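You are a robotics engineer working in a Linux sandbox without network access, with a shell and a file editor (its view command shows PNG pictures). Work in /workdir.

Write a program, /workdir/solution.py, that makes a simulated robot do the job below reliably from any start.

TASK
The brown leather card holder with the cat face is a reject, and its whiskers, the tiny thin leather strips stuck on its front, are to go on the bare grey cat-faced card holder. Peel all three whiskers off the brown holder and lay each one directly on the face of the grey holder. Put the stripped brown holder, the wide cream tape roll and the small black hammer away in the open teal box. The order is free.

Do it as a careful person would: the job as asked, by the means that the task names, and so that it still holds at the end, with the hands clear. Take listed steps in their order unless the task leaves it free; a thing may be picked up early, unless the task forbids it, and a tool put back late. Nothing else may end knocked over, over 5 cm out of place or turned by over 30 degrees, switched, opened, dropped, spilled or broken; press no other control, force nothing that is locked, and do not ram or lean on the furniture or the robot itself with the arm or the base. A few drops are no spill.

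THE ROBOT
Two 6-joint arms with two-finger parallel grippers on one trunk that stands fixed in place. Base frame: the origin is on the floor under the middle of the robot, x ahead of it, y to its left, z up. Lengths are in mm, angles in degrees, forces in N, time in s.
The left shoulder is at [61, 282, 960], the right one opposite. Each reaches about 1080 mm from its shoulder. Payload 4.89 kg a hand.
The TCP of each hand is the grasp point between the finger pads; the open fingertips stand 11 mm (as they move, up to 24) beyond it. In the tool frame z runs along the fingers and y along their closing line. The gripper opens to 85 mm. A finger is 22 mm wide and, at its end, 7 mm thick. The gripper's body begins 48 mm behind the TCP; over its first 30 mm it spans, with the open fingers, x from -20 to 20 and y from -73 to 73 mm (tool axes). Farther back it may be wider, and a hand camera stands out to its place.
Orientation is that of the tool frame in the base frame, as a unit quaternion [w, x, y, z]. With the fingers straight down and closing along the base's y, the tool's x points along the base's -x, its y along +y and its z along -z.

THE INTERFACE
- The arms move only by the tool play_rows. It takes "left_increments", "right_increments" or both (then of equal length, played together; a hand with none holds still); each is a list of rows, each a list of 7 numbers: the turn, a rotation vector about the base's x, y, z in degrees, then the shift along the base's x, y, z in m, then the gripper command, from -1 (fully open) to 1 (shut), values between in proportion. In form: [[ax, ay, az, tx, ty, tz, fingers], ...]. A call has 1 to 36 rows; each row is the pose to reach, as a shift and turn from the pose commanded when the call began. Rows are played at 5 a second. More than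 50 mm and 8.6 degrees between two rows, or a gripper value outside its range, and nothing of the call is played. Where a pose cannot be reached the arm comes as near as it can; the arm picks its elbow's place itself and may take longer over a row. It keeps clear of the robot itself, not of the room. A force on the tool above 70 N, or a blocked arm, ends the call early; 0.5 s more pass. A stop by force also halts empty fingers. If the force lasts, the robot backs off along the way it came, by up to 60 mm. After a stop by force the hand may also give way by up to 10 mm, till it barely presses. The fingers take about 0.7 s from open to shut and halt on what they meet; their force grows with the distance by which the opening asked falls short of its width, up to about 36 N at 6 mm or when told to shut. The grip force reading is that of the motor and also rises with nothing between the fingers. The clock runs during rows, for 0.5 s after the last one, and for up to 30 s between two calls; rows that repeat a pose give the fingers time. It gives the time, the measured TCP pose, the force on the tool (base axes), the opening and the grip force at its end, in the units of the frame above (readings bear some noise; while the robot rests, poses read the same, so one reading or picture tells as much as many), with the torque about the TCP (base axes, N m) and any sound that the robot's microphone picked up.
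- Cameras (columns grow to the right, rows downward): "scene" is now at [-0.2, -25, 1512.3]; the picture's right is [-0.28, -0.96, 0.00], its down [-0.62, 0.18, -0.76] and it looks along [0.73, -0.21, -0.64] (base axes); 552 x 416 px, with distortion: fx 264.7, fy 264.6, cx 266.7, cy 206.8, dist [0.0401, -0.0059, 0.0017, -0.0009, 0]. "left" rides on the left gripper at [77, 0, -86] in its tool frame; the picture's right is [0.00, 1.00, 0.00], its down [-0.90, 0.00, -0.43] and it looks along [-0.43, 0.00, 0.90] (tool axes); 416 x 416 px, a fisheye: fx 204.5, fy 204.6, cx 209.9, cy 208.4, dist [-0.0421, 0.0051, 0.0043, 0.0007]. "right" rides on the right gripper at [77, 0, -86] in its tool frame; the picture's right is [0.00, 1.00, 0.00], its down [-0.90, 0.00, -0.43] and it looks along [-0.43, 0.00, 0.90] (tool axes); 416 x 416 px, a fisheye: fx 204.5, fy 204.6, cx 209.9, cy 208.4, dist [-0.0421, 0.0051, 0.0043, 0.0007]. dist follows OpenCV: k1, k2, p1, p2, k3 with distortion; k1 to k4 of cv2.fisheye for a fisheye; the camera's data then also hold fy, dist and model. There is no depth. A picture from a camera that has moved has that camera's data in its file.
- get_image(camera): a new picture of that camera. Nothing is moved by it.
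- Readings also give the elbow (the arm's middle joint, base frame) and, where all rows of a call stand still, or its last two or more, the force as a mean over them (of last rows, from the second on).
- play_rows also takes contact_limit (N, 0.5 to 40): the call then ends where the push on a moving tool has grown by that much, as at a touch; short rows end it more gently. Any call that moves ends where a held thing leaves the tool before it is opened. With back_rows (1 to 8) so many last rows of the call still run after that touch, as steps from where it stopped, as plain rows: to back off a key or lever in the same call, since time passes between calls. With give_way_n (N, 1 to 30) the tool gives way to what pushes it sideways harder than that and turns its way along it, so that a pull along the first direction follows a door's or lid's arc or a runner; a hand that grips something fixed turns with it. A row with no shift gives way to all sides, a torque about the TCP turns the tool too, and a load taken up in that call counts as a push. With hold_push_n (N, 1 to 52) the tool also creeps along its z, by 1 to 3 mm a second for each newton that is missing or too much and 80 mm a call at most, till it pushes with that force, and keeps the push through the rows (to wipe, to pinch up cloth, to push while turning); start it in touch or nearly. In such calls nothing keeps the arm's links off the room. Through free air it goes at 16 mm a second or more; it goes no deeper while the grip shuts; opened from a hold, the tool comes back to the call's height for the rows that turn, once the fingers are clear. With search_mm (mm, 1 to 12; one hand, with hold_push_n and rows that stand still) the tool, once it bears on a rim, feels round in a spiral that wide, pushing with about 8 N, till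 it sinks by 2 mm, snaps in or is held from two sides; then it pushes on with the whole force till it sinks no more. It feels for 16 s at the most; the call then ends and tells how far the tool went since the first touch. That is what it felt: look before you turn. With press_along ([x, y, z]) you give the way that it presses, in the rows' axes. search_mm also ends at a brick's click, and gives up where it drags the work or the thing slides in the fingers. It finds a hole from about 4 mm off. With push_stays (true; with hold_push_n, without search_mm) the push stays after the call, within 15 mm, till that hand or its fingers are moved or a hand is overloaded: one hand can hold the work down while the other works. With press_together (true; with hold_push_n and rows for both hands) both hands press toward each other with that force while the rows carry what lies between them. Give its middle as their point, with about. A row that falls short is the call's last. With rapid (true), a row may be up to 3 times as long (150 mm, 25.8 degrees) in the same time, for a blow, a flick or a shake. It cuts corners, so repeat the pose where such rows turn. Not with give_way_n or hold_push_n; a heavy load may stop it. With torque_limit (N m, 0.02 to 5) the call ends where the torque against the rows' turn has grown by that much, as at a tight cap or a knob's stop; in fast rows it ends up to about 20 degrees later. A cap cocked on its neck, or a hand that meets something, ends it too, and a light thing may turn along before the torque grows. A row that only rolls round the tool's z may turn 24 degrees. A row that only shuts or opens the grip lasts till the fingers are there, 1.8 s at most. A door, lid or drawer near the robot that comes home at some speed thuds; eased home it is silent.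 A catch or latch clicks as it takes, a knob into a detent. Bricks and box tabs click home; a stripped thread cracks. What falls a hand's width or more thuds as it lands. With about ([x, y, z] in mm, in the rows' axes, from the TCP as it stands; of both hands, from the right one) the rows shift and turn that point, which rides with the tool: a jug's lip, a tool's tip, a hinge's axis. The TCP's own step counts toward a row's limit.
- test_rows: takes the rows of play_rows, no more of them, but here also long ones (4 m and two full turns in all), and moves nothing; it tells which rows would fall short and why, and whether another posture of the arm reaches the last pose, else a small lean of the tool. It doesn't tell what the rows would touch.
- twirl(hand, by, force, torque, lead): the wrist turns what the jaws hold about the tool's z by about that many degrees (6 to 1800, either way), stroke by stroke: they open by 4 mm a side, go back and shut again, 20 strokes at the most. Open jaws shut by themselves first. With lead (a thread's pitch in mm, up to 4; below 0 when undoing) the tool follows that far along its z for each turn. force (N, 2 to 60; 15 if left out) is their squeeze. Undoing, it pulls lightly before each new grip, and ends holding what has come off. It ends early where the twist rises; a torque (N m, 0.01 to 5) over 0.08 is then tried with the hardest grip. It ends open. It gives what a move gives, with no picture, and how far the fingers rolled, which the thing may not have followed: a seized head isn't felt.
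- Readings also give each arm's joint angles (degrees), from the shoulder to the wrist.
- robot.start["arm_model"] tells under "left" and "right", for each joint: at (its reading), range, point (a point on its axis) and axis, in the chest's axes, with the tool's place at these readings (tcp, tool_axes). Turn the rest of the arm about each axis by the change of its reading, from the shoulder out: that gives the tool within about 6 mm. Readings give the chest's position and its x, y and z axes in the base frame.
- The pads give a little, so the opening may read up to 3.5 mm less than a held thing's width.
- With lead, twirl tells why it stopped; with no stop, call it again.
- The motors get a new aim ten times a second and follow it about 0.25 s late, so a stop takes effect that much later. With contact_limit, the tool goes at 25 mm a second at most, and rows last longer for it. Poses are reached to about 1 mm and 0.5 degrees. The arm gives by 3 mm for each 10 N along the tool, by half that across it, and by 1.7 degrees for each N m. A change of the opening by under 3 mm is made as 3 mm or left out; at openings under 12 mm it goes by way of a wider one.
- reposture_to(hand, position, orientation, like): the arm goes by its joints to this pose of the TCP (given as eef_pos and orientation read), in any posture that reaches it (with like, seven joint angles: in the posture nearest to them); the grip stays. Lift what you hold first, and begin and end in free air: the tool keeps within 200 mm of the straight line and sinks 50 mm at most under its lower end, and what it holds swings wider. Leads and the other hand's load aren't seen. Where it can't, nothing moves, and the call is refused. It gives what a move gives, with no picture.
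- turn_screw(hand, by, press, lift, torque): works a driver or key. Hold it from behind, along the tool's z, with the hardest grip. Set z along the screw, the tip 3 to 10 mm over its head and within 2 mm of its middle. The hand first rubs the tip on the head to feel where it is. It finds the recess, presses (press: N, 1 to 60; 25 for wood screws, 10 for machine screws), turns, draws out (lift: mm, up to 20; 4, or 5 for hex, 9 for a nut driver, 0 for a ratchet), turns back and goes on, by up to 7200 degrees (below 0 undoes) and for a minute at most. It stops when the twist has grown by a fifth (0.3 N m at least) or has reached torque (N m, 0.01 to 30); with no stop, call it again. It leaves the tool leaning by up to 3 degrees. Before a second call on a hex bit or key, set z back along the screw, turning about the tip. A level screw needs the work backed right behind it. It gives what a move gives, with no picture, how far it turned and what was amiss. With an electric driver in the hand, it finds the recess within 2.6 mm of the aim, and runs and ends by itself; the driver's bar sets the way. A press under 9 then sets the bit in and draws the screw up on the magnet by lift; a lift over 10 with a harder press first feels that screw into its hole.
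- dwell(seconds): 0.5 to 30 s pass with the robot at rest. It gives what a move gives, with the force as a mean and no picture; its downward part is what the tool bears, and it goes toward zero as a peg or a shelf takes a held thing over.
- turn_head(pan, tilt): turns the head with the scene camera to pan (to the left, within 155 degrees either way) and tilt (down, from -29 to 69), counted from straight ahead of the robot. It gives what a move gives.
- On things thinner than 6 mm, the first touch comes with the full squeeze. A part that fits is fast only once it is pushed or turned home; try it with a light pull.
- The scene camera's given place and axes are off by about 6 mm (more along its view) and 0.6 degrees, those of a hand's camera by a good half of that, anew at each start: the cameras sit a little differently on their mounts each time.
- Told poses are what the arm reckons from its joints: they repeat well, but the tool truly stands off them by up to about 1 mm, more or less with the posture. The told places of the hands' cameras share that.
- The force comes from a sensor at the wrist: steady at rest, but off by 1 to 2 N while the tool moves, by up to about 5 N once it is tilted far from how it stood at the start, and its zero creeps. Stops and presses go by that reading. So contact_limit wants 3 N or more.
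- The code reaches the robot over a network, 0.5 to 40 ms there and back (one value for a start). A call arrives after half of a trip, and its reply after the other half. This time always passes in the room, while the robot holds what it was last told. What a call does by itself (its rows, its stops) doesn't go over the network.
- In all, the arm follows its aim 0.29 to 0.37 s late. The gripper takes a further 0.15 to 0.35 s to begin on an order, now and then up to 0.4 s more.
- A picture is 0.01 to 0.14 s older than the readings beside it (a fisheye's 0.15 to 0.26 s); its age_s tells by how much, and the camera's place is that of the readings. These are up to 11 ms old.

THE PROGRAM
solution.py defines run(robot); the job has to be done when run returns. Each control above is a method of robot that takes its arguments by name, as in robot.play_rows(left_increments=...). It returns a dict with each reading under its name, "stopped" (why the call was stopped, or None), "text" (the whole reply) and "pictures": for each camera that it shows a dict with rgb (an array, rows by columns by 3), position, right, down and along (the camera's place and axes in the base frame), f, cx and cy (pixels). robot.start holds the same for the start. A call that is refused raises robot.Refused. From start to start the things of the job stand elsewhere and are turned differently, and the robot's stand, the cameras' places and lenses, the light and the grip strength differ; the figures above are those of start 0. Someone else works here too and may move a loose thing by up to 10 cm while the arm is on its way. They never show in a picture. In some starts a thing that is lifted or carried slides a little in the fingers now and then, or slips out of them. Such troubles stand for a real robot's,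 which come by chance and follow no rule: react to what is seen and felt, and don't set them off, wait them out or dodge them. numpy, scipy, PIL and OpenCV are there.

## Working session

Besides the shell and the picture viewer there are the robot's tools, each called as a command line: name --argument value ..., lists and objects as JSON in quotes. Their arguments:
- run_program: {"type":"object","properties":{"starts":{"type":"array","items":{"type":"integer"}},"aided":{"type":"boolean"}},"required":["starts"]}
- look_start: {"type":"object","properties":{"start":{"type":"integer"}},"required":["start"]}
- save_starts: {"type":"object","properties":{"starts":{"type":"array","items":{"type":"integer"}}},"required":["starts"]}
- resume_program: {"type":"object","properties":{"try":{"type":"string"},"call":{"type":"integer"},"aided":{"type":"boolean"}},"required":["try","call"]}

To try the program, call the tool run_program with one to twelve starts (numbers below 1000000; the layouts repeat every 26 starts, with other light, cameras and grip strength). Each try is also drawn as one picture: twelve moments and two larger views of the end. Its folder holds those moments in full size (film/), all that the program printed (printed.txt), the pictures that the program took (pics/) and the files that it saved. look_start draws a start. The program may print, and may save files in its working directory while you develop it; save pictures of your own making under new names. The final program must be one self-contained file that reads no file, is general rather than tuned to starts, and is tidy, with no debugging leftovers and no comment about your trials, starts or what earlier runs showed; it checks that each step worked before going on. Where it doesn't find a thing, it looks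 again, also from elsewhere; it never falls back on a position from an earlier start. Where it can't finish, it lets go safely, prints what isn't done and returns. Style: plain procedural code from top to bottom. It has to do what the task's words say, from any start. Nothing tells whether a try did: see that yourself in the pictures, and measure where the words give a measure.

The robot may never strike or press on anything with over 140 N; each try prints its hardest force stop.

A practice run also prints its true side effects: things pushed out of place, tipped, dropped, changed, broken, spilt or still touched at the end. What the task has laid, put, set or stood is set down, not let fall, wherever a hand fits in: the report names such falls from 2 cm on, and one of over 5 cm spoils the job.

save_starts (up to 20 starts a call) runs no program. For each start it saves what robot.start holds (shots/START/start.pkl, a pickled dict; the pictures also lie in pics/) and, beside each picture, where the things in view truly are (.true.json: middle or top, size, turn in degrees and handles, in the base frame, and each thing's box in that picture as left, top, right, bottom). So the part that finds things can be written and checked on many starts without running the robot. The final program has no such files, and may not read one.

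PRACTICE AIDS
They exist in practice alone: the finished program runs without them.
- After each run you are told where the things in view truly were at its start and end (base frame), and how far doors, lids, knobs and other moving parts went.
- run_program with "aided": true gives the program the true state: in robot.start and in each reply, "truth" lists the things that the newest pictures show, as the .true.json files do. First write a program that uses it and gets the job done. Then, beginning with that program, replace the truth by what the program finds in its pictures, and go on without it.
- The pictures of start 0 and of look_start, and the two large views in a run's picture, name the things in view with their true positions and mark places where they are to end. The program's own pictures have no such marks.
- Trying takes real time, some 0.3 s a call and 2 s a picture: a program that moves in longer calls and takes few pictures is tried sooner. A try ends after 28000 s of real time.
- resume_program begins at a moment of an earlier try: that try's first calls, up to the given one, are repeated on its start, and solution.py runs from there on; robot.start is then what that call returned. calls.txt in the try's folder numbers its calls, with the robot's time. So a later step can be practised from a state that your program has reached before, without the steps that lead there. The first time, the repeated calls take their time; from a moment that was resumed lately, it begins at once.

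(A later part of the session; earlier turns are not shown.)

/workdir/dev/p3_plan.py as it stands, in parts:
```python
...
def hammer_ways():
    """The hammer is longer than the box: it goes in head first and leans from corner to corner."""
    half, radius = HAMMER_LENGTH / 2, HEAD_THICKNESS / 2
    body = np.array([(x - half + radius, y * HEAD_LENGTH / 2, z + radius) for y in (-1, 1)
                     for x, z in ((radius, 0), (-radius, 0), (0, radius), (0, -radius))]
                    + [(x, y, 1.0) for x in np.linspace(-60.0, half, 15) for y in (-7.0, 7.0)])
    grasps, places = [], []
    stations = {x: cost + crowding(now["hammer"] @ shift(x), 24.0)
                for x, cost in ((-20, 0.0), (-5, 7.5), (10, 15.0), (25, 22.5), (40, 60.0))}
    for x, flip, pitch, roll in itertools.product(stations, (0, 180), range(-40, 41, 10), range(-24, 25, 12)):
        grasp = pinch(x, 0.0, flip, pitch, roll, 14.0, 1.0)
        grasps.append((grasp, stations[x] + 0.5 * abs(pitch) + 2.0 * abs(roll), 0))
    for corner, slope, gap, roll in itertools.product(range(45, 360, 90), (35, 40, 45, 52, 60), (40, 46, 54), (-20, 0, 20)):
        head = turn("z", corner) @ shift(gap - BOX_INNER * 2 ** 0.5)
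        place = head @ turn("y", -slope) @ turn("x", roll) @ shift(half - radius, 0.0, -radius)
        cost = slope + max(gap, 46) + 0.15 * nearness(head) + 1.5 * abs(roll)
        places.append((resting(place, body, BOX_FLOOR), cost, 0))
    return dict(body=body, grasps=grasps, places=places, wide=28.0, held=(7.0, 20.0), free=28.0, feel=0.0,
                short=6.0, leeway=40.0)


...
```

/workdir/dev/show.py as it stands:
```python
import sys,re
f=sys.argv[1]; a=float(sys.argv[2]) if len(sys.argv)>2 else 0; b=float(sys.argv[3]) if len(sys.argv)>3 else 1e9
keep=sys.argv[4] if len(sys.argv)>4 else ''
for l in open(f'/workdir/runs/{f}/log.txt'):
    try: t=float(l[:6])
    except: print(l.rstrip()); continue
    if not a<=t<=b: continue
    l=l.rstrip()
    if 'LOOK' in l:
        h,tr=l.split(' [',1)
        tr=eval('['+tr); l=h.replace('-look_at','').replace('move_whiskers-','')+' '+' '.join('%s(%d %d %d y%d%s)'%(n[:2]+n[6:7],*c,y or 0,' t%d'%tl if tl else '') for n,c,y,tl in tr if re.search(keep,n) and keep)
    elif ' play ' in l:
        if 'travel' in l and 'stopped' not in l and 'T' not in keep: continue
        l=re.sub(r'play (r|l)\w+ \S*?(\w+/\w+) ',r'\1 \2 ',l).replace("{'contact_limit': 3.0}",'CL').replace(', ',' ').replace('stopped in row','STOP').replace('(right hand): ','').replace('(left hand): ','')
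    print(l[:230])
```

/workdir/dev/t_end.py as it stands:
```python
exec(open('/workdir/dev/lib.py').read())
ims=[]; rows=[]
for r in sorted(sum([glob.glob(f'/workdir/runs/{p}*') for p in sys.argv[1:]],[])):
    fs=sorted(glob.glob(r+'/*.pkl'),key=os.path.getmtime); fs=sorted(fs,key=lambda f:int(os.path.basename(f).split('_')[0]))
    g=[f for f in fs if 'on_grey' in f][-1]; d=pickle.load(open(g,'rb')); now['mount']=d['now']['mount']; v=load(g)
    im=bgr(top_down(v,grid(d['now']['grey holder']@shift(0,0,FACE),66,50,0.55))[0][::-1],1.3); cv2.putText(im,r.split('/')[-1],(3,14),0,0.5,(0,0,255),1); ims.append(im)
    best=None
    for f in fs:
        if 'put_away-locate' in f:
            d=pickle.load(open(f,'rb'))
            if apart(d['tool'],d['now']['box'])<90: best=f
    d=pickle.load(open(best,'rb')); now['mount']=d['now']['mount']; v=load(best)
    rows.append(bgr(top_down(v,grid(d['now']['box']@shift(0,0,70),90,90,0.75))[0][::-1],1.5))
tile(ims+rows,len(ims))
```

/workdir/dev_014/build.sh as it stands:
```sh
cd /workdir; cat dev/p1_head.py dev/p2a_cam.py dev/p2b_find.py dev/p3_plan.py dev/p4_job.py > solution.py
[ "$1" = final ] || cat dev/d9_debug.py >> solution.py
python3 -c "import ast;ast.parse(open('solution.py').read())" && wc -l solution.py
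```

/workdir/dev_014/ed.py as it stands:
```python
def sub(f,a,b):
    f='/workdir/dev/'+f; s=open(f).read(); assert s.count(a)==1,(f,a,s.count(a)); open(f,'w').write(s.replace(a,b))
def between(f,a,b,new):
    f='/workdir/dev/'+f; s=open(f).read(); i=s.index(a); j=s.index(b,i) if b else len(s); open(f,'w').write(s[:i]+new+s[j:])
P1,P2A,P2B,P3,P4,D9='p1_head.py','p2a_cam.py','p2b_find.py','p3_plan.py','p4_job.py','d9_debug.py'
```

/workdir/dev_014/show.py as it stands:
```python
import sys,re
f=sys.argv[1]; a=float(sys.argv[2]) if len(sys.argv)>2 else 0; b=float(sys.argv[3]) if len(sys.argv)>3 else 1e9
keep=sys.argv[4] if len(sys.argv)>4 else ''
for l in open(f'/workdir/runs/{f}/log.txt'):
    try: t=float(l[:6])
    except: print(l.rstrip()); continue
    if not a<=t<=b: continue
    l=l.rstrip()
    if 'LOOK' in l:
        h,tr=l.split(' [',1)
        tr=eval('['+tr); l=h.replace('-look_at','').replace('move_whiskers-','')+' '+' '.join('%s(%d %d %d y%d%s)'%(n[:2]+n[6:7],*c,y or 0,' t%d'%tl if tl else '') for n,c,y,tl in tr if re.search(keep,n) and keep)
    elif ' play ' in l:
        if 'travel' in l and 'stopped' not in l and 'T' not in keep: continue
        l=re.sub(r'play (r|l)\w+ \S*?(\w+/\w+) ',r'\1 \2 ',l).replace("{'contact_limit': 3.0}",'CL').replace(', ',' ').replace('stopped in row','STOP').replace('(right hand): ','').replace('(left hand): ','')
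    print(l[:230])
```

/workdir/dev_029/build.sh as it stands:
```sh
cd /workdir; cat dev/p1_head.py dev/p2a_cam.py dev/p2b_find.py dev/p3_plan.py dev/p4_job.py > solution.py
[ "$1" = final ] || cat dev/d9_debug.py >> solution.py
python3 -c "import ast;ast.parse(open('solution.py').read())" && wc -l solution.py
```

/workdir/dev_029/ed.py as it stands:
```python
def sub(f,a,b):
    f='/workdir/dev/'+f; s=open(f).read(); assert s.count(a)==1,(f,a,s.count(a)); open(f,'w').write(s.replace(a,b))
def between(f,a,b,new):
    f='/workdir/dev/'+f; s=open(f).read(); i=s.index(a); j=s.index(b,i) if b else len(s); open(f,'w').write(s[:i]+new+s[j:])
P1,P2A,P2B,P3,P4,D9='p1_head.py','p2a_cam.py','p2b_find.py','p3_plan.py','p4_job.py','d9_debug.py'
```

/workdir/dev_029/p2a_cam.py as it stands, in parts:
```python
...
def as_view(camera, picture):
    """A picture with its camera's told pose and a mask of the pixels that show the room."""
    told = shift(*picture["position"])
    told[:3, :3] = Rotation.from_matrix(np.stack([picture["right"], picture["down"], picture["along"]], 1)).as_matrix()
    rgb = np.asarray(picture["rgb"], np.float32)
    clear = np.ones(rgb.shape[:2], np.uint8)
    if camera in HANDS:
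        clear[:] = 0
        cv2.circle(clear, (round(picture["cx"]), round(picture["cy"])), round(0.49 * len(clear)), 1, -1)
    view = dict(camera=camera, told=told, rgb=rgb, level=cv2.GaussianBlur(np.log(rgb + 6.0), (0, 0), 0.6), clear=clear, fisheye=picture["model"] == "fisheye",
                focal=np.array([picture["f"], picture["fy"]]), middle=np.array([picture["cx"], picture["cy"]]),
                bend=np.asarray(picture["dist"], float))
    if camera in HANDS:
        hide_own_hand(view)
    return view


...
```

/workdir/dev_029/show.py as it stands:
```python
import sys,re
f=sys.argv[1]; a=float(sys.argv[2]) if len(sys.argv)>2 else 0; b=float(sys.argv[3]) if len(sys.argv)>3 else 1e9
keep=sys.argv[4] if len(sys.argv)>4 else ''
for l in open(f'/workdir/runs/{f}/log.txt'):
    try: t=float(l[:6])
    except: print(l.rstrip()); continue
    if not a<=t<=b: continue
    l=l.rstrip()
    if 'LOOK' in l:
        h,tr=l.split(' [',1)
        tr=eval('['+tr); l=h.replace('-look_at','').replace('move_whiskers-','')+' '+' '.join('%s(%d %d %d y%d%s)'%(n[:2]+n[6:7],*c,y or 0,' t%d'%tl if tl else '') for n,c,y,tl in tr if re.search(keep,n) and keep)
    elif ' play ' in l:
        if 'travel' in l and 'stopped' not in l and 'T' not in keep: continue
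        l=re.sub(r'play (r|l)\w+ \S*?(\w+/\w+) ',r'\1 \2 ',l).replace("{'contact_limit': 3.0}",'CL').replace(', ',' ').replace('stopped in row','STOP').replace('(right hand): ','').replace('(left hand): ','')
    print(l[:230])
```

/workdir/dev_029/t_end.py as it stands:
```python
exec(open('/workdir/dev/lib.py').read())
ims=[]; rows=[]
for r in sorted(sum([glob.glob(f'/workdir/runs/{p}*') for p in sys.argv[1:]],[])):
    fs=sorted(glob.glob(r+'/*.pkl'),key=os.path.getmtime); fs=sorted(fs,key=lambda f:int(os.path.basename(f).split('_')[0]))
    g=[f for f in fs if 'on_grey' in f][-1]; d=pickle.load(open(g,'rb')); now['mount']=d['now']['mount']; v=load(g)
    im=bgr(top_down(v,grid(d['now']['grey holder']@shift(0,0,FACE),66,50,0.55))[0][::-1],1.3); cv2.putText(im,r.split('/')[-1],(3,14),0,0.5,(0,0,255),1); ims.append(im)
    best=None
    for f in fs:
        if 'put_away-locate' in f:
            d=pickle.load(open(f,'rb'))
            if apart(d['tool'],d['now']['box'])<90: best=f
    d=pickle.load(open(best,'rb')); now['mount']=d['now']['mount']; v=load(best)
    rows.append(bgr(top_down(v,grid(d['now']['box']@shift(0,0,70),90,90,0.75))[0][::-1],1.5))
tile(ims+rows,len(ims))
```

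```bash
cd /workdir; python3 dev/show.py 034_start39 660 1000 'hamm' | grep -v "recover\|release" | cut -c1-170 | head -40; cat dev/t_all.py | head -40
```

```text
 660.5 r lower_into_box/bring 15  [557.1 123.2 899.6] goal [557.6 123.5 899.8] tilt 40 F [0.5 1.7 -2.3] T [-0.12 0.08 -0.04] w 12.0
 660.5 TROUBLE the hammer won't go into the box as it is held
 673.0 LOOK 45_put_away-is_in_box-locate-follow 
 673.0   spot box (804.2 110.0 750.0 y33) 0.00
 673.0   spot box (804.2 110.0 750.0 y33) 0.00
 676.2 LOOK 46_put_away-is_in_box-locate 
 676.2   spot box (805.2 109.0 750.0 y34) 0.83
 679.1 LOOK 47_put_away-is_in_box-locate-follow 
 679.1   spot box (804.0 109.9 750.0 y33) 0.86
 681.9 LOOK 48_put_away-is_in_box-follow 
 681.9   spot hammer (570.8 149.0 750.0 y61) 0.96
 696.6 LOOK 49_put_away-take-locate-follow 
 696.6   spot box (804.0 109.4 750.0 y32) 0.93
 699.4 LOOK 50_put_away-take-locate-follow 
 699.4   spot hammer (570.1 149.5 750.0 y61) 0.97
 707.9 LOOK 51_put_away-take 
 707.9   still hammer (570.1 149.5 750.0 y61) (571.1 148.7 750.0 y60) 0.92 True
 710.6 l take/touch 10 {'contact_limit': 6.0} [564.2 136.6 786.3] goal [564.1 136.8 789.7] tilt 30 F [1.0 -0.2 -0.7] T [-0.02 0.13 -0.02] w 28.3
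 712.9 l take/touch 7 CL [564.5 136.4 775.9] goal [564.1 136.8 777.7] tilt 30 F [0.4 -0.5 -0.8] T [-0.03 0.09 0.0] w 28.3 STOP 7 the force on the tool changed
 713.7 l put_away/take 1  [564.5 136.4 775.9] goal [564.5 136.4 775.9] tilt 30 F [0.4 -0.3 -1.1] T [-0.03 0.08 0.0] w 28.3
 716.0 l take/set_fingers 6  [564.6 136.5 776.4] goal [564.5 136.4 775.9] tilt 30 F [0.2 -0.5 0.8] T [0.11 0.07 -0.04] w 12.0
 719.3 l lower_into_box/bring 13  [801.2 99.6 935.2] goal [801.8 99.8 935.3] tilt 10 F [-0.4 0.4 -1.3] T [-0.09 -0.05 0.01] w 12.0
 719.3 LOOK 52_put_away-lower_into_box 
 719.3   glance box 0.89 0.68 d1.5 True
 723.3 l put_away/lower_into_box 16 CL [801.6 99.8 871.9] goal [801.8 99.8 872.1] tilt 10 F [-0.4 -0.2 -1.3] T [0.01 -0.05 0.01] w 12.0
 726.1 l put_away/lower_into_box 16 CL [802.5 99.8 836.7] goal [801.8 99.8 809.3] tilt 10 F [0.0 0.1 -0.9] T [-0.05 0.0 0.01] w 12.0 STOP 12 the force on the tool changed
 730.5 l put_away/lower_into_box 7  [801.3 99.6 935.0] goal [801.8 99.8 935.3] tilt 10 F [0.1 0.0 -0.5] T [0.01 0.01 0.01] w 28.3
 732.5 LOOK 53_put_away-is_in_box-locate-follow 
 732.5   spot box (803.3 109.7 750.0 y33) 0.85
exec(open('/workdir/dev/lib.py').read())
L=pickle.load(open('/workdir/dev/layouts.pk','rb'))
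clutter=lambda p:0.0
top_down=lambda v,p,l:(np.zeros(p.shape),np.ones(p.shape[:-1],bool))
for k in sorted(L):
    if len(sys.argv)>1 and str(k) not in sys.argv[1:]: continue
    if 'box' not in L[k]: L[k]['box']=L[k]['brown']@np.linalg.inv(L[7]['brown'])@L[7]['box']
    for n in WAYS: now.pop(n,None)
    now.update({FULL[n]:p for n,p in L[k].items()}); now.update(views=[0],failed=[],hand='right',stowed=[]); now['free place']=now['brown holder']
    out='%2d'%k
    for name in ('tape roll','brown holder','hammer'):
        if name not in now: continue
        t0=time.time(); w=WAYS[name]()
        try:
            c,h,g,key=best_grasp(name,w,HANDS); _,d=best_drop(h,w,g,key,now[name]@g,6.0); o=np.linalg.inv(now['box'])@d@np.linalg.inv(g)
            out+=' %s%s %3.0f t%2.0f/%2.0f s%2.0f %.0fs'%(name[0],h[0],c,tilt_of(g),tilt_of(d),180-tilt_of(o),time.time()-t0)
        except Trouble: out+=' none'
        out+=' |'; now['stowed'].append(name)
    print(out,flush=True)
```

```bash
cd /workdir; python3 - <<'E'
exec(open('dev/ed.py').read())
sub(P3,'range(-40, 41, 10), range(-24, 25, 12)):','range(-40, 41, 10), (-12, 0, 12)):')
sub(P2A,'''    view = dict(camera=camera, told=told, rgb=rgb, level=cv2.GaussianBlur(np.log(rgb + 6.0), (0, 0), 0.6), clear=clear, fisheye=picture["model"] == "fisheye",
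                focal=np.array([picture["f"], picture["fy"]]), middle=np.array([picture["cx"], picture["cy"]]),
                bend=np.asarray(picture["dist"], float))''','''    view = dict(camera=camera, told=told, rgb=rgb, level=cv2.GaussianBlur(np.log(rgb + 6.0), (0, 0), 0.6), clear=clear,
                fisheye=picture["model"] == "fisheye", bend=np.asarray(picture["dist"], float),
                focal=np.array([picture["f"], picture["fy"]]), middle=np.array([picture["cx"], picture["cy"]]))''')
E
sh dev/build.sh; time python3 dev/t_all.py 2>&1 | cut -c1-100
```

```text
1570 solution.py
 0 tl  24 t 0/12 s12 1s | br  54 t32/ 6 s26 1s | hr 129 t30/10 s40 1s |
 1 tr  14 t 0/12 s12 2s | br  45 t24/ 2 s22 2s | hr 113 t30/10 s40 2s |
 2 tr  14 t 0/12 s12 2s | br  45 t24/ 2 s22 1s | hr 109 t40/ 0 s40 2s |
 3 tr  14 t 0/12 s12 2s | br  45 t24/ 2 s22 2s | hr 105 t30/10 s40 2s |
 4 tr  21 t 0/18 s18 2s | br  51 t32/10 s22 1s | hr 124 t30/10 s40 1s |
 5 tr  37 t15/23 s18 2s | br  59 t32/10 s22 1s | hr 128 t 0/45 s45 1s |
 6 tr  24 t 0/24 s24 1s | br  54 t32/ 6 s26 1s | hr 126 t30/10 s40 1s |
 7 tr  14 t 0/12 s12 2s | br  45 t24/ 2 s22 1s | hr 115 t40/ 0 s40 2s |
 8 tr  14 t 0/12 s12 3s | br  45 t24/ 2 s22 2s | hr 111 t40/ 5 s45 2s |
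 9 tr  14 t 0/12 s12 2s | br  45 t24/ 2 s22 1s | hr 108 t40/ 5 s45 1s |
10 tl  24 t 0/12 s12 2s | br  52 t24/ 2 s22 2s | hl 125 t40/ 5 s45 2s |
11 tr  37 t15/23 s18 1s | br  59 t32/10 s22 1s | hr 153 t12/46 s45 1s |
12 tl  24 t 0/12 s12 2s | br  54 t32/ 6 s26 1s | hr 118 t30/10 s40 2s |
13 tl  24 t 0/12 s12 2s | br  54 t32/ 6 s26 1s | hr 162 t16/51 s40 1s |
14 tr  14 t 0/12 s12 3s | br  45 t24/ 2 s22 2s | hr 109 t30/10 s40 2s |
15 tr  21 t 0/18 s18 2s | br  51 t32/10 s22 1s | hr 120 t30/10 s40 1s |
16 tl  24 t 0/12 s12 3s | br  52 t24/ 2 s22 2s | hr 121 t30/10 s40 2s |
17 tl  24 t 0/12 s12 3s | br  52 t24/ 2 s22 2s | hr 125 t10/30 s40 2s |
18 tl  24 t 0/12 s12 3s | br  54 t32/ 6 s26 1s | hr 119 t30/10 s40 1s |
19 tl  24 t 0/12 s12 2s | bl  55 t24/ 2 s22 1s | hr 135 t10/30 s40 1s |
20 tr  83 t30/35 s18 1s | br  80 t 0/38 s38 1s | hr 166 t20/40 s60 1s |
21 tr  14 t 0/12 s12 3s | br  45 t24/ 2 s22 2s | hr 106 t30/10 s40 3s |
22 tl  31 t 0/18 s18 1s | bl  57 t32/ 6 s26 1s | hr 136 t10/30 s40 1s |
23 tr  37 t15/23 s18 1s | br  59 t32/10 s22 1s | hr 133 t10/55 s45 1s |
24 tr  14 t 0/12 s12 3s | br  45 t24/ 2 s22 2s | hr 107 t40/ 5 s45 1s |
25 tr  21 t 0/18 s18 2s | br  45 t24/ 2 s22 2s | hr 119 t40/ 0 s40 1s |
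real	2m12.122s
user	2m7.139s
sys	0m1.106s
```

run_program --starts '[45,46,47,48,49,50]'

```text
start 45: the program ran to its end; ended at 335 s after 154 calls; force stops 0; side effects: none; picture: runs/035_start45/film.png
truly, at the start (base frame, mm): cat card holder middle [685.0, 93.0, 753.0], turned -59.0 degrees; brown cat holder middle [574.0, 220.0, 753.0], turned -45.0 degrees; double-sided tape roll middle [738.0, 249.0, 762.0], turned -45.0 degrees; small hammer middle [892.0, -108.0, 758.0], turned -122.0 degrees; folded leather liner sheet middle [649.0, 484.0, 759.0], its own corners [[411.0, 510.0, 758.0], [413.0, 506.0, 757.0], [628.0, 722.0, 757.0], [626.0, 725.0, 759.0]], 52% lying open; folded faux leather middle [662.0, 479.0, 758.0], its own corners [[529.0, 399.0, 761.0], [411.0, 505.0, 754.0], [628.0, 722.0, 755.0], [626.0, 725.0, 761.0]], 59% lying open; faux leather sheet middle [659.0, 483.0, 753.0], its own corners [[427.0, 515.0, 753.0], [687.0, 242.0, 753.0], [893.0, 458.0, 753.0], [631.0, 719.0, 753.0]], 100% lying open; faux leather sheet middle [660.0, 482.0, 751.0], its own corners [[427.0, 515.0, 751.0], [686.0, 238.0, 751.0], [895.0, 456.0, 751.0], [631.0, 719.0, 751.0]], 100% lying open; leather offcut middle [466.0, 355.0, 751.0], turned -45.0 degrees; leather offcut middle [463.0, 344.0, 752.0], turned -45.0 degrees; leather offcut middle [451.0, 326.0, 752.0], turned -45.0 degrees; leather offcut middle [447.0, 342.0, 752.0], turned -45.0 degrees; leather offcut middle [428.0, 329.0, 750.0], turned -45.0 degrees; leather offcut middle [422.0, 386.0, 751.0], turned -45.0 degrees; leather offcut middle [410.0, 350.0, 751.0], turned -45.0 degrees; tape liner scrap middle [403.0, 355.0, 752.0], turned -44.0 degrees
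truly, at the end (base frame, mm): cat card holder middle [685.0, 93.0, 753.0], turned -59.0 degrees; brown cat holder middle [838.0, 136.0, 776.0], turned -43.0 degrees; small hammer middle [851.0, 128.0, 817.0], turned 2.0 degrees; folded leather liner sheet middle [649.0, 484.0, 758.0], its own corners [[411.0, 510.0, 758.0], [413.0, 506.0, 757.0], [628.0, 722.0, 757.0], [626.0, 725.0, 759.0]], 52% lying open; folded faux leather middle [662.0, 479.0, 758.0], its own corners [[529.0, 399.0, 761.0], [411.0, 505.0, 754.0], [628.0, 722.0, 755.0], [626.0, 725.0, 761.0]], 59% lying open; faux leather sheet middle [659.0, 483.0, 753.0], its own corners [[427.0, 515.0, 753.0], [687.0, 242.0, 753.0], [893.0, 458.0, 753.0], [631.0, 719.0, 753.0]], 100% lying open; faux leather sheet middle [660.0, 482.0, 751.0], its own corners [[427.0, 515.0, 751.0], [686.0, 238.0, 751.0], [895.0, 456.0, 751.0], [631.0, 719.0, 751.0]], 100% lying open; leather offcut middle [422.0, 386.0, 751.0], turned -45.0 degrees; leather offcut middle [463.0, 344.0, 752.0], turned -45.0 degrees; leather offcut middle [447.0, 342.0, 752.0], turned -45.0 degrees; leather offcut middle [451.0, 326.0, 752.0], turned -45.0 degrees; tape liner scrap middle [390.0, 367.0, 752.0], turned -45.0 degrees; leather offcut middle [410.0, 350.0, 751.0], turned -45.0 degrees; thread wisp middle [389.0, 357.0, 750.0], turned -45.0 degrees; leather offcut middle [428.0, 329.0, 750.0], turned -45.0 degrees
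truly, parts that move: table drawer slides from 0 (shut) to 280 (open) mm: 0 at the start, 0 to 0 on the way, 0 at the end
end 335 s

start 46: the program ran to its end; ended at 670 s after 311 calls; force stops 0; side effects: card holder was pushed out of place; picture: runs/035_start46/film.png
truly, at the start (base frame, mm): cat card holder middle [827.0, -49.0, 753.0], turned -59.0 degrees; brown cat holder middle [715.0, 79.0, 753.0], turned -45.0 degrees; double-sided tape roll middle [879.0, 108.0, 762.0], turned -45.0 degrees; small hammer middle [1040.0, -286.0, 758.0], turned -157.0 degrees; tape liner scrap middle [531.0, 225.0, 752.0], turned -45.0 degrees; leather offcut middle [552.0, 209.0, 751.0], turned -45.0 degrees; thread wisp middle [530.0, 216.0, 750.0], turned -45.0 degrees; leather offcut middle [569.0, 188.0, 750.0], turned -45.0 degrees; leather offcut middle [589.0, 201.0, 752.0], turned -45.0 degrees; leather offcut middle [593.0, 185.0, 752.0], turned -45.0 degrees; leather offcut middle [604.0, 203.0, 752.0], turned -45.0 degrees; leather offcut middle [563.0, 244.0, 751.0], turned -45.0 degrees
truly, at the end (base frame, mm): cat card holder middle [743.0, -53.0, 753.0], turned -97.0 degrees; brown cat holder middle [947.0, 5.0, 781.0], turned 50.0 degrees; gift box top [961.0, 2.0, 754.0], turned -134.0 degrees; double-sided tape roll middle [976.0, -10.0, 763.0], turned -40.0 degrees; small hammer middle [971.0, 3.0, 807.0], turned 0.0 degrees
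truly, parts that move: table drawer slides from 0 (shut) to 280 (open) mm: 0 at the start, 0 to 0 on the way, 0 at the end; rivet press ram slides from 0 (shut) to 26 (open) mm: -0 at the start, -0 to -0 on the way, -0 at the end; burnishing wheel turns from 0 (shut) to 360 (open) degrees: -0 at the start, -0 to -0 on the way, -0 at the end
Trying again: stopped in row 5 (right hand): the held thing left the tool; the commanded pose is now the measured one
Trying again: stopped in row 17 (right hand): the held thing left the tool; the commanded pose is now the measured one
Trying again: the fingers came down on something beside the brown holder
Trying again: the fingers came down on something beside the brown holder
Trying again: the fingers had no room around the brown holder
Trying again: the fingers came down on something beside the brown holder
Trying again: the fingers came down on something beside the brown holder
Trying again: the brown holder won't go into the box as it is held
Not done: keeping the whiskers on the grey holder (the grey holder is nowhere to be seen)
end 670 s

start 47: the program ran to its end; ended at 271 s after 126 calls; force stops 0; side effects: none; picture: runs/035_start47/film.png
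truly, at the start (base frame, mm): cat card holder middle [614.0, -49.0, 753.0], turned -59.0 degrees; brown cat holder middle [503.0, 79.0, 753.0], turned -45.0 degrees; double-sided tape roll middle [667.0, 108.0, 762.0], turned -45.0 degrees; small hammer middle [702.0, -224.0, 758.0], turned 122.0 degrees; folded faux leather middle [591.0, 338.0, 758.0], its own corners [[459.0, 258.0, 761.0], [341.0, 364.0, 754.0], [558.0, 581.0, 755.0], [555.0, 583.0, 761.0]], 59% lying open; folded leather liner sheet middle [578.0, 343.0, 759.0], its own corners [[340.0, 368.0, 758.0], [342.0, 365.0, 757.0], [558.0, 581.0, 757.0], [555.0, 583.0, 759.0]], 52% lying open; faux leather sheet middle [589.0, 342.0, 753.0], its own corners [[356.0, 373.0, 753.0], [616.0, 101.0, 753.0], [822.0, 316.0, 753.0], [561.0, 578.0, 753.0]], 100% lying open; faux leather sheet middle [589.0, 341.0, 751.0], its own corners [[357.0, 374.0, 751.0], [616.0, 97.0, 751.0], [824.0, 314.0, 751.0], [561.0, 578.0, 751.0]], 100% lying open; leather offcut middle [392.0, 203.0, 752.0], turned -45.0 degrees
truly, at the end (base frame, mm): cat card holder middle [614.0, -49.0, 753.0], turned -59.0 degrees; brown cat holder middle [768.0, -7.0, 786.0], turned -43.0 degrees; double-sided tape roll middle [741.0, -12.0, 763.0], turned -69.0 degrees; small hammer middle [758.0, -10.0, 800.0], turned -180.0 degrees; folded leather liner sheet middle [578.0, 343.0, 758.0], its own corners [[340.0, 368.0, 758.0], [342.0, 365.0, 757.0], [558.0, 581.0, 757.0], [555.0, 583.0, 759.0]], 52% lying open; folded faux leather middle [591.0, 338.0, 758.0], its own corners [[459.0, 258.0, 761.0], [341.0, 364.0, 754.0], [558.0, 581.0, 755.0], [555.0, 583.0, 761.0]], 59% lying open; faux leather sheet middle [589.0, 342.0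, 753.0], its own corners [[356.0, 373.0, 753.0], [616.0, 101.0, 753.0], [822.0, 316.0, 753.0], [561.0, 578.0, 753.0]], 100% lying open; faux leather sheet middle [589.0, 341.0, 751.0], its own corners [[357.0, 374.0, 751.0], [616.0, 97.0, 751.0], [824.0, 314.0, 751.0], [561.0, 578.0, 751.0]], 100% lying open
truly, parts that move: table drawer slides from 0 (shut) to 280 (open) mm: 0 at the start, 0 to 0 on the way, 0 at the end
end 271 s

start 48: the program ran to its end; ended at 339 s after 155 calls; force stops 0; side effects: none; picture: runs/035_start48/film.png
truly, at the start (base frame, mm): cat card holder middle [756.0, 22.0, 753.0], turned -59.0 degrees; brown cat holder middle [645.0, 150.0, 753.0], turned -45.0 degrees; double-sided tape roll middle [809.0, 178.0, 762.0], turned -45.0 degrees; small hammer middle [927.0, -146.0, 758.0], turned -124.0 degrees; leather offcut middle [522.0, 256.0, 752.0], turned -45.0 degrees; leather offcut middle [518.0, 272.0, 752.0], turned -45.0 degrees; leather offcut middle [498.0, 258.0, 750.0], turned -45.0 degrees; leather offcut middle [534.0, 274.0, 752.0], turned -45.0 degrees; leather offcut middle [481.0, 280.0, 751.0], turned -45.0 degrees; thread wisp middle [459.0, 287.0, 750.0], turned -45.0 degrees; tape liner scrap middle [461.0, 296.0, 752.0], turned -45.0 degrees; leather offcut middle [493.0, 315.0, 751.0], turned -45.0 degrees; folded leather liner sheet middle [720.0, 413.0, 759.0], its own corners [[481.0, 439.0, 758.0], [483.0, 436.0, 757.0], [699.0, 651.0, 757.0], [697.0, 654.0, 759.0]], 52% lying open; folded faux leather middle [732.0, 408.0, 758.0], its own corners [[600.0, 328.0, 761.0], [482.0, 434.0, 754.0], [699.0, 651.0, 755.0], [697.0, 654.0, 761.0]], 59% lying open; faux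 leather sheet middle [730.0, 413.0, 753.0], its own corners [[498.0, 444.0, 753.0], [757.0, 171.0, 753.0], [964.0, 387.0, 753.0], [702.0, 648.0, 753.0]], 100% lying open; faux leather sheet middle [731.0, 411.0, 751.0], its own corners [[498.0, 444.0, 751.0], [757.0, 167.0, 751.0], [966.0, 385.0, 751.0], [702.0, 648.0, 751.0]], 100% lying open
truly, at the end (base frame, mm): cat card holder middle [756.0, 22.0, 753.0], turned -59.0 degrees; brown cat holder middle [929.0, 68.0, 776.0], turned -50.0 degrees; small hammer middle [917.0, 58.0, 799.0], turned 0.0 degrees; leather offcut middle [493.0, 315.0, 751.0], turned -45.0 degrees; folded leather liner sheet middle [720.0, 413.0, 758.0], its own corners [[481.0, 439.0, 758.0], [483.0, 436.0, 757.0], [699.0, 651.0, 757.0], [697.0, 654.0, 759.0]], 52% lying open; folded faux leather middle [732.0, 408.0, 758.0], its own corners [[600.0, 328.0, 761.0], [482.0, 434.0, 754.0], [699.0, 651.0, 755.0], [697.0, 654.0, 761.0]], 59% lying open
truly, parts that move: table drawer slides from 0 (shut) to 280 (open) mm: 0 at the start, 0 to 0 on the way, 0 at the end
end 340 s

start 49: the program ran to its end; ended at 320 s after 147 calls; force stops 0; side effects: none; picture: runs/035_start49/film.png
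truly, at the start (base frame, mm): cat card holder middle [756.0, -49.0, 753.0], turned -59.0 degrees; brown cat holder middle [645.0, 79.0, 753.0], turned -45.0 degrees; double-sided tape roll middle [809.0, 108.0, 762.0], turned -45.0 degrees; small hammer middle [931.0, -257.0, 758.0], turned -31.0 degrees; leather offcut middle [534.0, 203.0, 752.0], turned -45.0 degrees; leather offcut middle [518.0, 201.0, 752.0], turned -45.0 degrees; leather offcut middle [522.0, 185.0, 752.0], turned -45.0 degrees; folded leather liner sheet middle [720.0, 343.0, 759.0], its own corners [[481.0, 368.0, 758.0], [483.0, 365.0, 757.0], [699.0, 581.0, 757.0], [697.0, 583.0, 759.0]], 52% lying open; leather offcut middle [498.0, 188.0, 750.0], turned -45.0 degrees; leather offcut middle [493.0, 244.0, 751.0], turned -45.0 degrees; folded faux leather middle [732.0, 338.0, 758.0], its own corners [[600.0, 258.0, 761.0], [482.0, 364.0, 754.0], [699.0, 581.0, 755.0], [697.0, 583.0, 761.0]], 59% lying open; leather offcut middle [481.0, 209.0, 751.0], turned -45.0 degrees; faux leather sheet middle [730.0, 342.0, 753.0], its own corners [[498.0, 373.0, 753.0], [757.0, 101.0, 753.0], [964.0, 316.0, 753.0], [702.0, 578.0, 753.0]], 100% lying open; faux leather sheet middle [731.0, 341.0, 751.0], its own corners [[498.0, 374.0, 751.0], [757.0, 97.0, 751.0], [966.0, 314.0, 751.0], [702.0, 578.0, 751.0]], 100% lying open; thread wisp middle [459.0, 216.0, 750.0], turned -45.0 degrees; tape liner scrap middle [461.0, 225.0, 752.0], turned -45.0 degrees
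truly, at the end (base frame, mm): crooked brown whisker middle [726.0, -35.0, 756.0], turned -45.0 degrees; cat card holder middle [756.0, -50.0, 753.0], turned -59.0 degrees; brown whisker middle [749.0, -29.0, 756.0], turned -59.0 degrees; brown whisker middle [763.0, -76.0, 756.0], turned 166.0 degrees; brown cat holder middle [905.0, -19.0, 776.0], turned -134.0 degrees; gift box top [910.0, -11.0, 754.0], turned -45.0 degrees; double-sided tape roll middle [909.0, -8.0, 763.0], turned -71.0 degrees; small hammer middle [930.0, -12.0, 820.0], turned 1.0 degrees
truly, parts that move: table drawer slides from 0 (shut) to 280 (open) mm: 0 at the start, 0 to 0 on the way, 0 at the end
end 320 s

start 50: the program ran to its end; ended at 273 s after 127 calls; force stops 0; side effects: none; picture: runs/035_start50/film.png
truly, at the start (base frame, mm): cat card holder middle [650.0, -84.0, 753.0], turned -59.0 degrees; brown cat holder middle [538.0, 43.0, 753.0], turned -45.0 degrees; gift box top [803.0, -46.0, 754.0], turned -45.0 degrees; double-sided tape roll middle [703.0, 72.0, 762.0], turned -45.0 degrees; small hammer middle [835.0, -281.0, 758.0], turned 179.0 degrees; leather offcut middle [428.0, 167.0, 752.0], turned -45.0 degrees; leather offcut middle [416.0, 150.0, 752.0], turned -45.0 degrees; leather offcut middle [412.0, 166.0, 752.0], turned -45.0 degrees; gift box middle [803.0, -46.0, 798.0], turned -45.0 degrees; leather offcut middle [392.0, 152.0, 750.0], turned -45.0 degrees; folded leather liner sheet middle [614.0, 307.0, 759.0], its own corners [[375.0, 333.0, 758.0], [377.0, 330.0, 757.0], [593.0, 545.0, 757.0], [591.0, 548.0, 759.0]], 52% lying open; folded faux leather middle [626.0, 302.0, 758.0], its own corners [[494.0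, 222.0, 761.0], [376.0, 328.0, 754.0], [593.0, 545.0, 755.0], [590.0, 548.0, 761.0]], 59% lying open; leather offcut middle [386.0, 209.0, 751.0], turned -45.0 degrees; leather offcut middle [375.0, 174.0, 751.0], turned -45.0 degrees; leather sliver middle [378.0, 117.0, 750.0], turned -45.0 degrees; faux leather sheet middle [624.0, 307.0, 753.0], its own corners [[391.0, 338.0, 753.0], [651.0, 65.0, 753.0], [858.0, 281.0, 753.0], [596.0, 542.0, 753.0]], 100% lying open
truly, at the end (base frame, mm): cat card holder middle [650.0, -84.0, 753.0], turned -59.0 degrees; brown cat holder middle [802.0, -42.0, 789.0], turned -61.0 degrees; double-sided tape roll middle [778.0, -44.0, 763.0], turned -85.0 degrees; small hammer middle [795.0, -46.0, 804.0], turned -180.0 degrees; folded leather liner sheet middle [614.0, 307.0, 758.0], its own corners [[375.0, 333.0, 758.0], [377.0, 330.0, 757.0], [593.0, 545.0, 757.0], [591.0, 548.0, 759.0]], 52% lying open; folded faux leather middle [626.0, 302.0, 758.0], its own corners [[494.0, 222.0, 761.0], [376.0, 328.0, 754.0], [593.0, 545.0, 755.0], [590.0, 548.0, 761.0]], 59% lying open
truly, parts that move: table drawer slides from 0 (shut) to 280 (open) mm: 0 at the start, 0 to 0 on the way, 0 at the end
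end 273 s
```

```bash
cd /workdir; python3 dev/show.py 035_start46 190 620 '' | grep -v "recover\|release\|glance\|strips" | cut -c1-190 | head -120
```

```text
 191.4 r peel/peel 5  [676.5 88.6 796.4] goal [676.7 88.9 798.0] tilt 0 F [0.3 0.3 -0.3] T [-0.03 0.03 -0.01] w 0.0 STOP 5 the held thing left the tool;
 191.4 TROUBLE stopped in row 5 (right hand): the held thing left the tool; the commanded pose is now the measured one
 200.7 LOOK 29_s-whiskers_on_grey-locate-follow 
 200.7   spot grey holder (826.9 -48.5 750.0 y-59) 0.94
 204.6 LOOK 30_-whiskers_on_brown-locate-follow 
 204.6   spot brown holder (716.6 80.7 750.0 y-44) 0.93
 208.2 LOOK 31_whiskers_on_brown 
 208.2   still brown holder (716.6 80.7 750.0 y-44) (717.1 80.6 750.0 y-44) 0.88 True
 212.8 LOOK 32_whiskers_on_brown 
 212.8   still brown holder (717.1 80.6 750.0 y-44) (716.6 81.1 750.0 y-44) 0.85 True
 217.9 LOOK 33_whiskers_on_brown 
 217.9   still brown holder (716.6 81.1 750.0 y-44) (716.6 80.1 750.0 y-44) 0.84 True
 217.9   calibrate True [ 0.2  3.2 -4.3] [-0.49  0.16  0.19]
 229.7 LOOK 34_take_whisker-look_past 
 229.7   still brown holder (716.6 80.1 750.0 y-44) (717.2 80.1 750.0 y-44) 0.94 True
 233.0 r take_whisker/touch 11 CL [675.6 88.1 778.7] goal [675.8 88.3 769.5] tilt 0 F [-0.4 0.2 0.8] T [-0.01 -0.08 0.01] w 14.0 STOP 7 the force on the tool changed
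 234.6 r take_whisker/press 5 {'hold_push_n': 3.5} [675.7 88.2 778.5] goal [675.6 88.1 778.7] tilt 0 F [-1.0 -0.2 3.9] T [-0.03 -0.07 0.01] w 14.0
 236.9 r take_whisker/set_fingers 6  [675.9 88.2 778.5] goal [675.7 88.2 778.5] tilt 0 F [-0.8 -0.3 4.4] T [-0.07 -0.06 -0.01] w 6.4
 238.6 r take_whisker/press 5 {'hold_push_n': 3.5} [676.0 88.3 778.5] goal [675.7 88.2 778.5] tilt 0 F [-0.9 0.1 2.8] T [-0.06 -0.11 0.0] w 6.4
 240.8 r take_whisker/set_fingers 6  [676.0 88.2 778.5] goal [676.0 88.3 778.5] tilt 0 F [-0.8 -0.2 2.7] T [-0.03 -0.07 0.0] w 3.2
 242.5 r peel/peel 5  [675.3 88.0 796.6] goal [676.0 88.3 798.0] tilt 0 F [-0.2 0.5 -0.5] T [-0.06 -0.03 0.0] w 3.2
 242.5 LOOK 35_take_whisker-peel-peel 
 242.5   peel lifted 0.54 stayed 0.95
 245.5 r lay_whisker/bring 9  [829.0 -68.3 784.6] goal [829.4 -68.0 786.0] tilt 0 F [-0.2 0.1 0.0] T [-0.01 -0.03 0.0] w 3.2
 245.5 LOOK 36_lay_whisker 
 247.6 r lay_whisker/touch 8 CL [829.2 -68.1 779.8] goal [829.4 -68.0 775.0] tilt 0 F [-0.3 0.1 1.2] T [-0.02 -0.03 0.0] w 3.2 STOP 7 the force on the tool changed
 248.4 r move_whiskers/lay_whisker 1  [829.1 -68.2 780.6] goal [829.2 -68.1 780.6] tilt 0 F [-0.4 0.0 -0.2] T [0.02 -0.06 0.01] w 3.2
 252.2 r move_whiskers/lay_whisker 4  [829.1 -68.0 792.3] goal [829.2 -68.1 792.6] tilt 0 F [-0.2 0.7 -0.5] T [-0.09 -0.04 -0.01] w 12.9
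 256.0 LOOK 37_s-whiskers_on_grey-locate-follow 
 256.0   spot grey holder (826.4 -49.1 750.0 y-59) 0.95
 261.4 LOOK 38_take_whisker-look_past 
 261.4   still brown holder (717.2 80.1 750.0 y-44) (716.9 81.7 750.0 y-44) 0.91 True
 265.1 r take_whisker/touch 11 CL [697.6 98.4 778.0] goal [697.6 98.2 769.2] tilt 0 F [-0.4 0.3 1.2] T [-0.06 -0.08 0.03] w 36.3 STOP 8 the force on the tool changed
 266.0 r move_whiskers/take_whisker 1  [697.6 98.4 778.2] goal [697.6 98.4 778.9] tilt 0 F [-0.2 0.1 0.8] T [-0.01 -0.07 0.02] w 36.3
 268.2 r take_whisker/set_fingers 6  [697.3 98.2 778.8] goal [697.6 98.4 778.9] tilt 0 F [-0.3 0.1 0.1] T [-0.02 -0.05 0.0] w 26.0
 269.9 r peel/peel 5  [697.6 98.5 797.8] goal [697.6 98.4 798.0] tilt 0 F [-0.6 0.2 -0.3] T [-0.02 -0.08 0.0] w 26.0
 269.9 LOOK 39_take_whisker-peel-peel 
 269.9   peel lifted 0.54 stayed 0.96
 272.5 r lay_whisker/bring 7  [809.9 -27.7 784.4] goal [809.9 -27.6 784.7] tilt 0 F [0.0 0.5 -0.1] T [-0.07 0.02 0.0] w 26.0
 272.5 LOOK 40_lay_whisker 
 274.7 r lay_whisker/touch 8 CL [809.9 -27.5 778.7] goal [809.9 -27.6 773.7] tilt 0 F [-0.3 0.5 1.2] T [-0.07 -0.06 0.0] w 26.0 STOP 7 the force on the tool changed
 275.6 r move_whiskers/lay_whisker 1  [810.0 -27.6 779.6] goal [809.9 -27.5 779.5] tilt 0 F [-0.1 0.4 0.0] T [-0.06 -0.02 0.0] w 26.0
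 279.3 r move_whiskers/lay_whisker 4  [810.1 -27.5 791.6] goal [809.9 -27.5 791.5] tilt 0 F [0.3 0.5 -0.5] T [-0.09 0.04 0.0] w 35.2
 283.1 LOOK 41_s-whiskers_on_grey-locate-follow 
 283.1   spot grey holder (826.0 -48.9 750.0 y-59) 0.94
 287.2 LOOK 42_put_away-locate-follow 
 287.2   spot brown holder (717.4 81.2 750.0 y-44) 0.92
 293.6 LOOK 43_put_away-take 
 293.6   still brown holder (717.4 81.2 750.0 y-44) (717.9 80.7 750.0 y-44) 0.95 True
 296.3 r take/touch 10 {'contact_limit': 6.0} [686.7 98.8 782.1] goal [687.1 99.1 782.7] tilt 8 F [-0.1 -0.3 0.3] T [0.05 0.0 0.03] w 70.4
 299.0 r take/touch 11 CL [686.9 98.8 768.4] goal [687.1 99.1 762.7] tilt 8 F [-0.7 -0.8 1.3] T [0.1 -0.03 0.02] w 70.4 STOP 11 the force on the tool change
 299.9 r put_away/take 1  [686.9 99.0 770.6] goal [686.9 98.8 770.4] tilt 8 F [0.0 -0.1 -0.4] T [0.0 -0.01 0.0] w 70.4
 302.1 r take/set_fingers 6  [687.2 99.0 771.7] goal [686.9 98.8 770.4] tilt 8 F [0.0 0.5 3.4] T [0.2 -0.08 0.03] w 58.9
 306.3 r lower_into_box/bring 21  [917.2 22.2 955.2] goal [966.1 6.4 968.9] tilt 34 F [-1.8 0.3 1.0] T [-0.04 -0.2 -0.11] w 0.0 STOP 17 the held thing left the tool
 306.3 TROUBLE stopped in row 17 (right hand): the held thing left the tool; the commanded pose is now the measured one
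 313.2 LOOK 44_put_away-is_in_box-locate-follow 
 313.2   spot box (962.3 1.3 750.0 y46) 0.84
 313.2   spot brown holder (1040.6 -87.1 847.0 y87) 0.00
 316.4 LOOK 45_put_away-is_in_box-follow 
 316.4   spot brown holder (814.9 32.8 750.0 y13) 0.95
 316.4   spot brown holder (814.8 32.8 750.0 y13) 0.95
 320.1 LOOK 46_put_away-is_in_box-follow 
 320.1   spot brown holder (814.2 33.4 750.0 y13) 0.93
 324.3 LOOK 47_put_away-take 
 324.3   still brown holder (814.2 33.4 750.0 y13) (815.6 34.2 750.0 y14) 0.67 True
 327.1 r take/touch 10 {'contact_limit': 6.0} [781.9 25.8 778.5] goal [782.2 26.1 778.6] tilt 8 F [-0.3 -0.5 0.2] T [0.08 -0.05 0.0] w 85.1
 329.6 r take/touch 11 CL [782.0 26.2 766.1] goal [782.2 26.1 758.6] tilt 8 F [-0.4 -0.1 1.5] T [-0.04 -0.05 -0.01] w 85.1 STOP 10 the force on the tool change
 329.6 TROUBLE the fingers came down on something beside the brown holder
 333.9 LOOK 48_put_away-is_in_box-locate-follow 
 333.9   spot box (962.4 0.6 750.0 y46) 0.85
 333.9   spot brown holder (932.6 -9.6 847.0 y-44) 0.00
 336.3 LOOK 49_put_away-is_in_box-follow 
 336.3   spot brown holder (814.2 33.1 750.0 y13) 0.94
 340.3 LOOK 50_put_away-take 
 340.3   spot brown holder (815.1 34.0 750.0 y13) 0.81
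 340.3   still brown holder (814.2 33.1 750.0 y13) (815.1 34.0 750.0 y13) 0.50 True
 343.7 r take/touch 10 {'contact_limit': 6.0} [805.3 32.2 780.1] goal [805.3 31.7 780.7] tilt 32 F [-1.5 -0.5 1.4] T [0.09 -0.09 0.03] w 85.1
 346.1 r take/touch 11 CL [805.3 31.8 769.4] goal [805.3 31.7 760.7] tilt 32 F [-1.6 -0.7 1.8] T [0.08 -0.18 0.06] w 85.1 STOP 9 the force on the tool changed
 346.1 TROUBLE the fingers came down on something beside the brown holder
 350.3 LOOK 51_put_away-is_in_box-locate-follow 
 350.3   spot box (961.9 0.8 750.0 y46) 0.83
 350.3   spot brown holder (932.5 -9.3 847.0 y-44) 0.00
 352.7 LOOK 52_put_away-is_in_box-follow 
 352.7   spot brown holder (814.6 33.4 750.0 y13) 0.94
 359.5 r slide/touch 11 CL [786.9 26.7 780.7] goal [786.1 26.7 774.2] tilt 0 F [-1.0 0.2 1.2] T [-0.07 -0.07 0.01] w 0.0 STOP 11 the force on the tool change
 362.8 r slide_clear/slide 13 {'hold_push_n': 7.0 'press_along': [0.0 0.0 -1.0]} [742.5 26.9 778.9] goal [741.9 26.7 780.7] tilt 0 F [2.7 -0.2 5.0] T [0.03 -0.15 -0.03] w 0.0
 364.2 r slide_clear/slide 4  [741.2 26.4 806.0] goal [742.5 26.9 808.9] tilt 1 F [-0.5 0.5 -0.6] T [-0.08 -0.07 0.0] w 0.0
 364.2 TROUBLE the fingers had no room around the brown holder
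 368.3 LOOK 53_put_away-is_in_box-locate-follow 
 368.3   spot box (962.7 0.9 750.0 y46) 0.86
 368.3   spot brown holder (932.7 -9.3 847.0 y-44) 0.00
 370.6 LOOK 54_put_away-is_in_box-follow 
 370.6   spot brown holder (786.4 16.0 750.0 y-30) 0.95
 378.5 LOOK 55_put_away-take 
 378.5   spot brown holder (786.1 15.6 750.0 y-30) 0.89
 378.5   still brown holder (786.4 16.0 750.0 y-30) (786.1 15.6 750.0 y-30) 0.62 True
 381.9 r take/touch 10 {'contact_limit': 6.0} [754.9 32.5 775.8] goal [756.3 32.8 778.6] tilt 8 F [-0.3 -0.3 -0.1] T [0.04 -0.02 0.03] w 85.1
 384.1 r take/touch 11 CL [754.9 32.6 765.9] goal [756.3 32.8 758.6] tilt 8 F [-0.1 -0.1 1.5] T [0.03 0.01 0.02] w 85.1 STOP 8 the force on the tool changed
 384.1 TROUBLE the fingers came down on something beside the brown holder
 388.5 LOOK 56_put_away-is_in_box-locate-follow 
 388.5   spot box (963.4 1.5 750.0 y46) 0.95
 388.5   spot brown holder (944.3 -36.2 847.0 y136) 0.00
 391.1 LOOK 57_put_away-is_in_box-follow 
 391.1   spot brown holder (786.6 15.9 750.0 y-31) 0.94
 395.9 LOOK 58_put_away-take 
 395.9   still brown holder (786.6 15.9 750.0 y-31) (786.6 15.9 750.0 y-30) 0.67 True
 398.7 r take/touch 10 {'contact_limit': 6.0} [778.3 20.5 780.9] goal [777.8 21.0 780.7] tilt 32 F [-0.6 -1.2 0.3] T [0.16 -0.05 0.15] w 85.1
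 401.0 r take/touch 11 CL [778.2 20.6 769.1] goal [777.8 21.0 760.7] tilt 32 F [-1.2 -2.0 0.9] T [0.27 -0.07 0.22] w 85.1 STOP 9 the force on the tool changed
 401.0 TROUBLE the fingers came down on something beside the brown holder
 405.4 LOOK 59_put_away-is_in_box-locate-follow 
 405.4   spot box (963.6 1.3 750.0 y46) 0.94
 405.4   spot brown holder (944.1 -36.3 847.0 y135) 0.00
 408.2 LOOK 60_put_away-is_in_box-follow 
 408.2   spot brown holder (786.7 15.5 750.0 y-31) 0.94
 418.2 LOOK 61_put_away-take 
 418.2   spot brown holder (786.0 15.9 750.0 y-30) 0.88
 418.2   still brown holder (786.7 15.5 750.0 y-31) (786.0 15.9 750.0 y-30) 0.60 True
 421.7 r take/touch 10 {'contact_limit': 6.0} [817.4 -2.5 777.4] goal [817.2 -2.2 777.2] tilt 0 F [-0.6 0.4 -0.1] T [-0.06 -0.07 0.0] w 85.1
 424.5 r take/touch 11 CL [817.2 -2.3 761.0] goal [817.2 -2.2 757.2] tilt 0 F [-0.5 0.1 0.4] T [-0.04 -0.02 -0.01] w 85.1 STOP 11 the force on the tool change
 425.4 r put_away/take 1  [817.1 -2.2 763.9] goal [817.2 -2.3 764.3] tilt 0 F [-0.5 0.5 -0.3] T [-0.08 -0.09 0.0] w 85.1
```

```bash
cd /workdir; python3 dev/t_end.py 035
```

```text
Traceback (most recent call last):
  File "/workdir/dev/t_end.py", line 12, in <module>
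    d=pickle.load(open(best,'rb')); now['mount']=d['now']['mount']; v=load(best)
                  ~~~~^^^^^^^^^^^
TypeError: expected str, bytes or os.PathLike object, not NoneType
```

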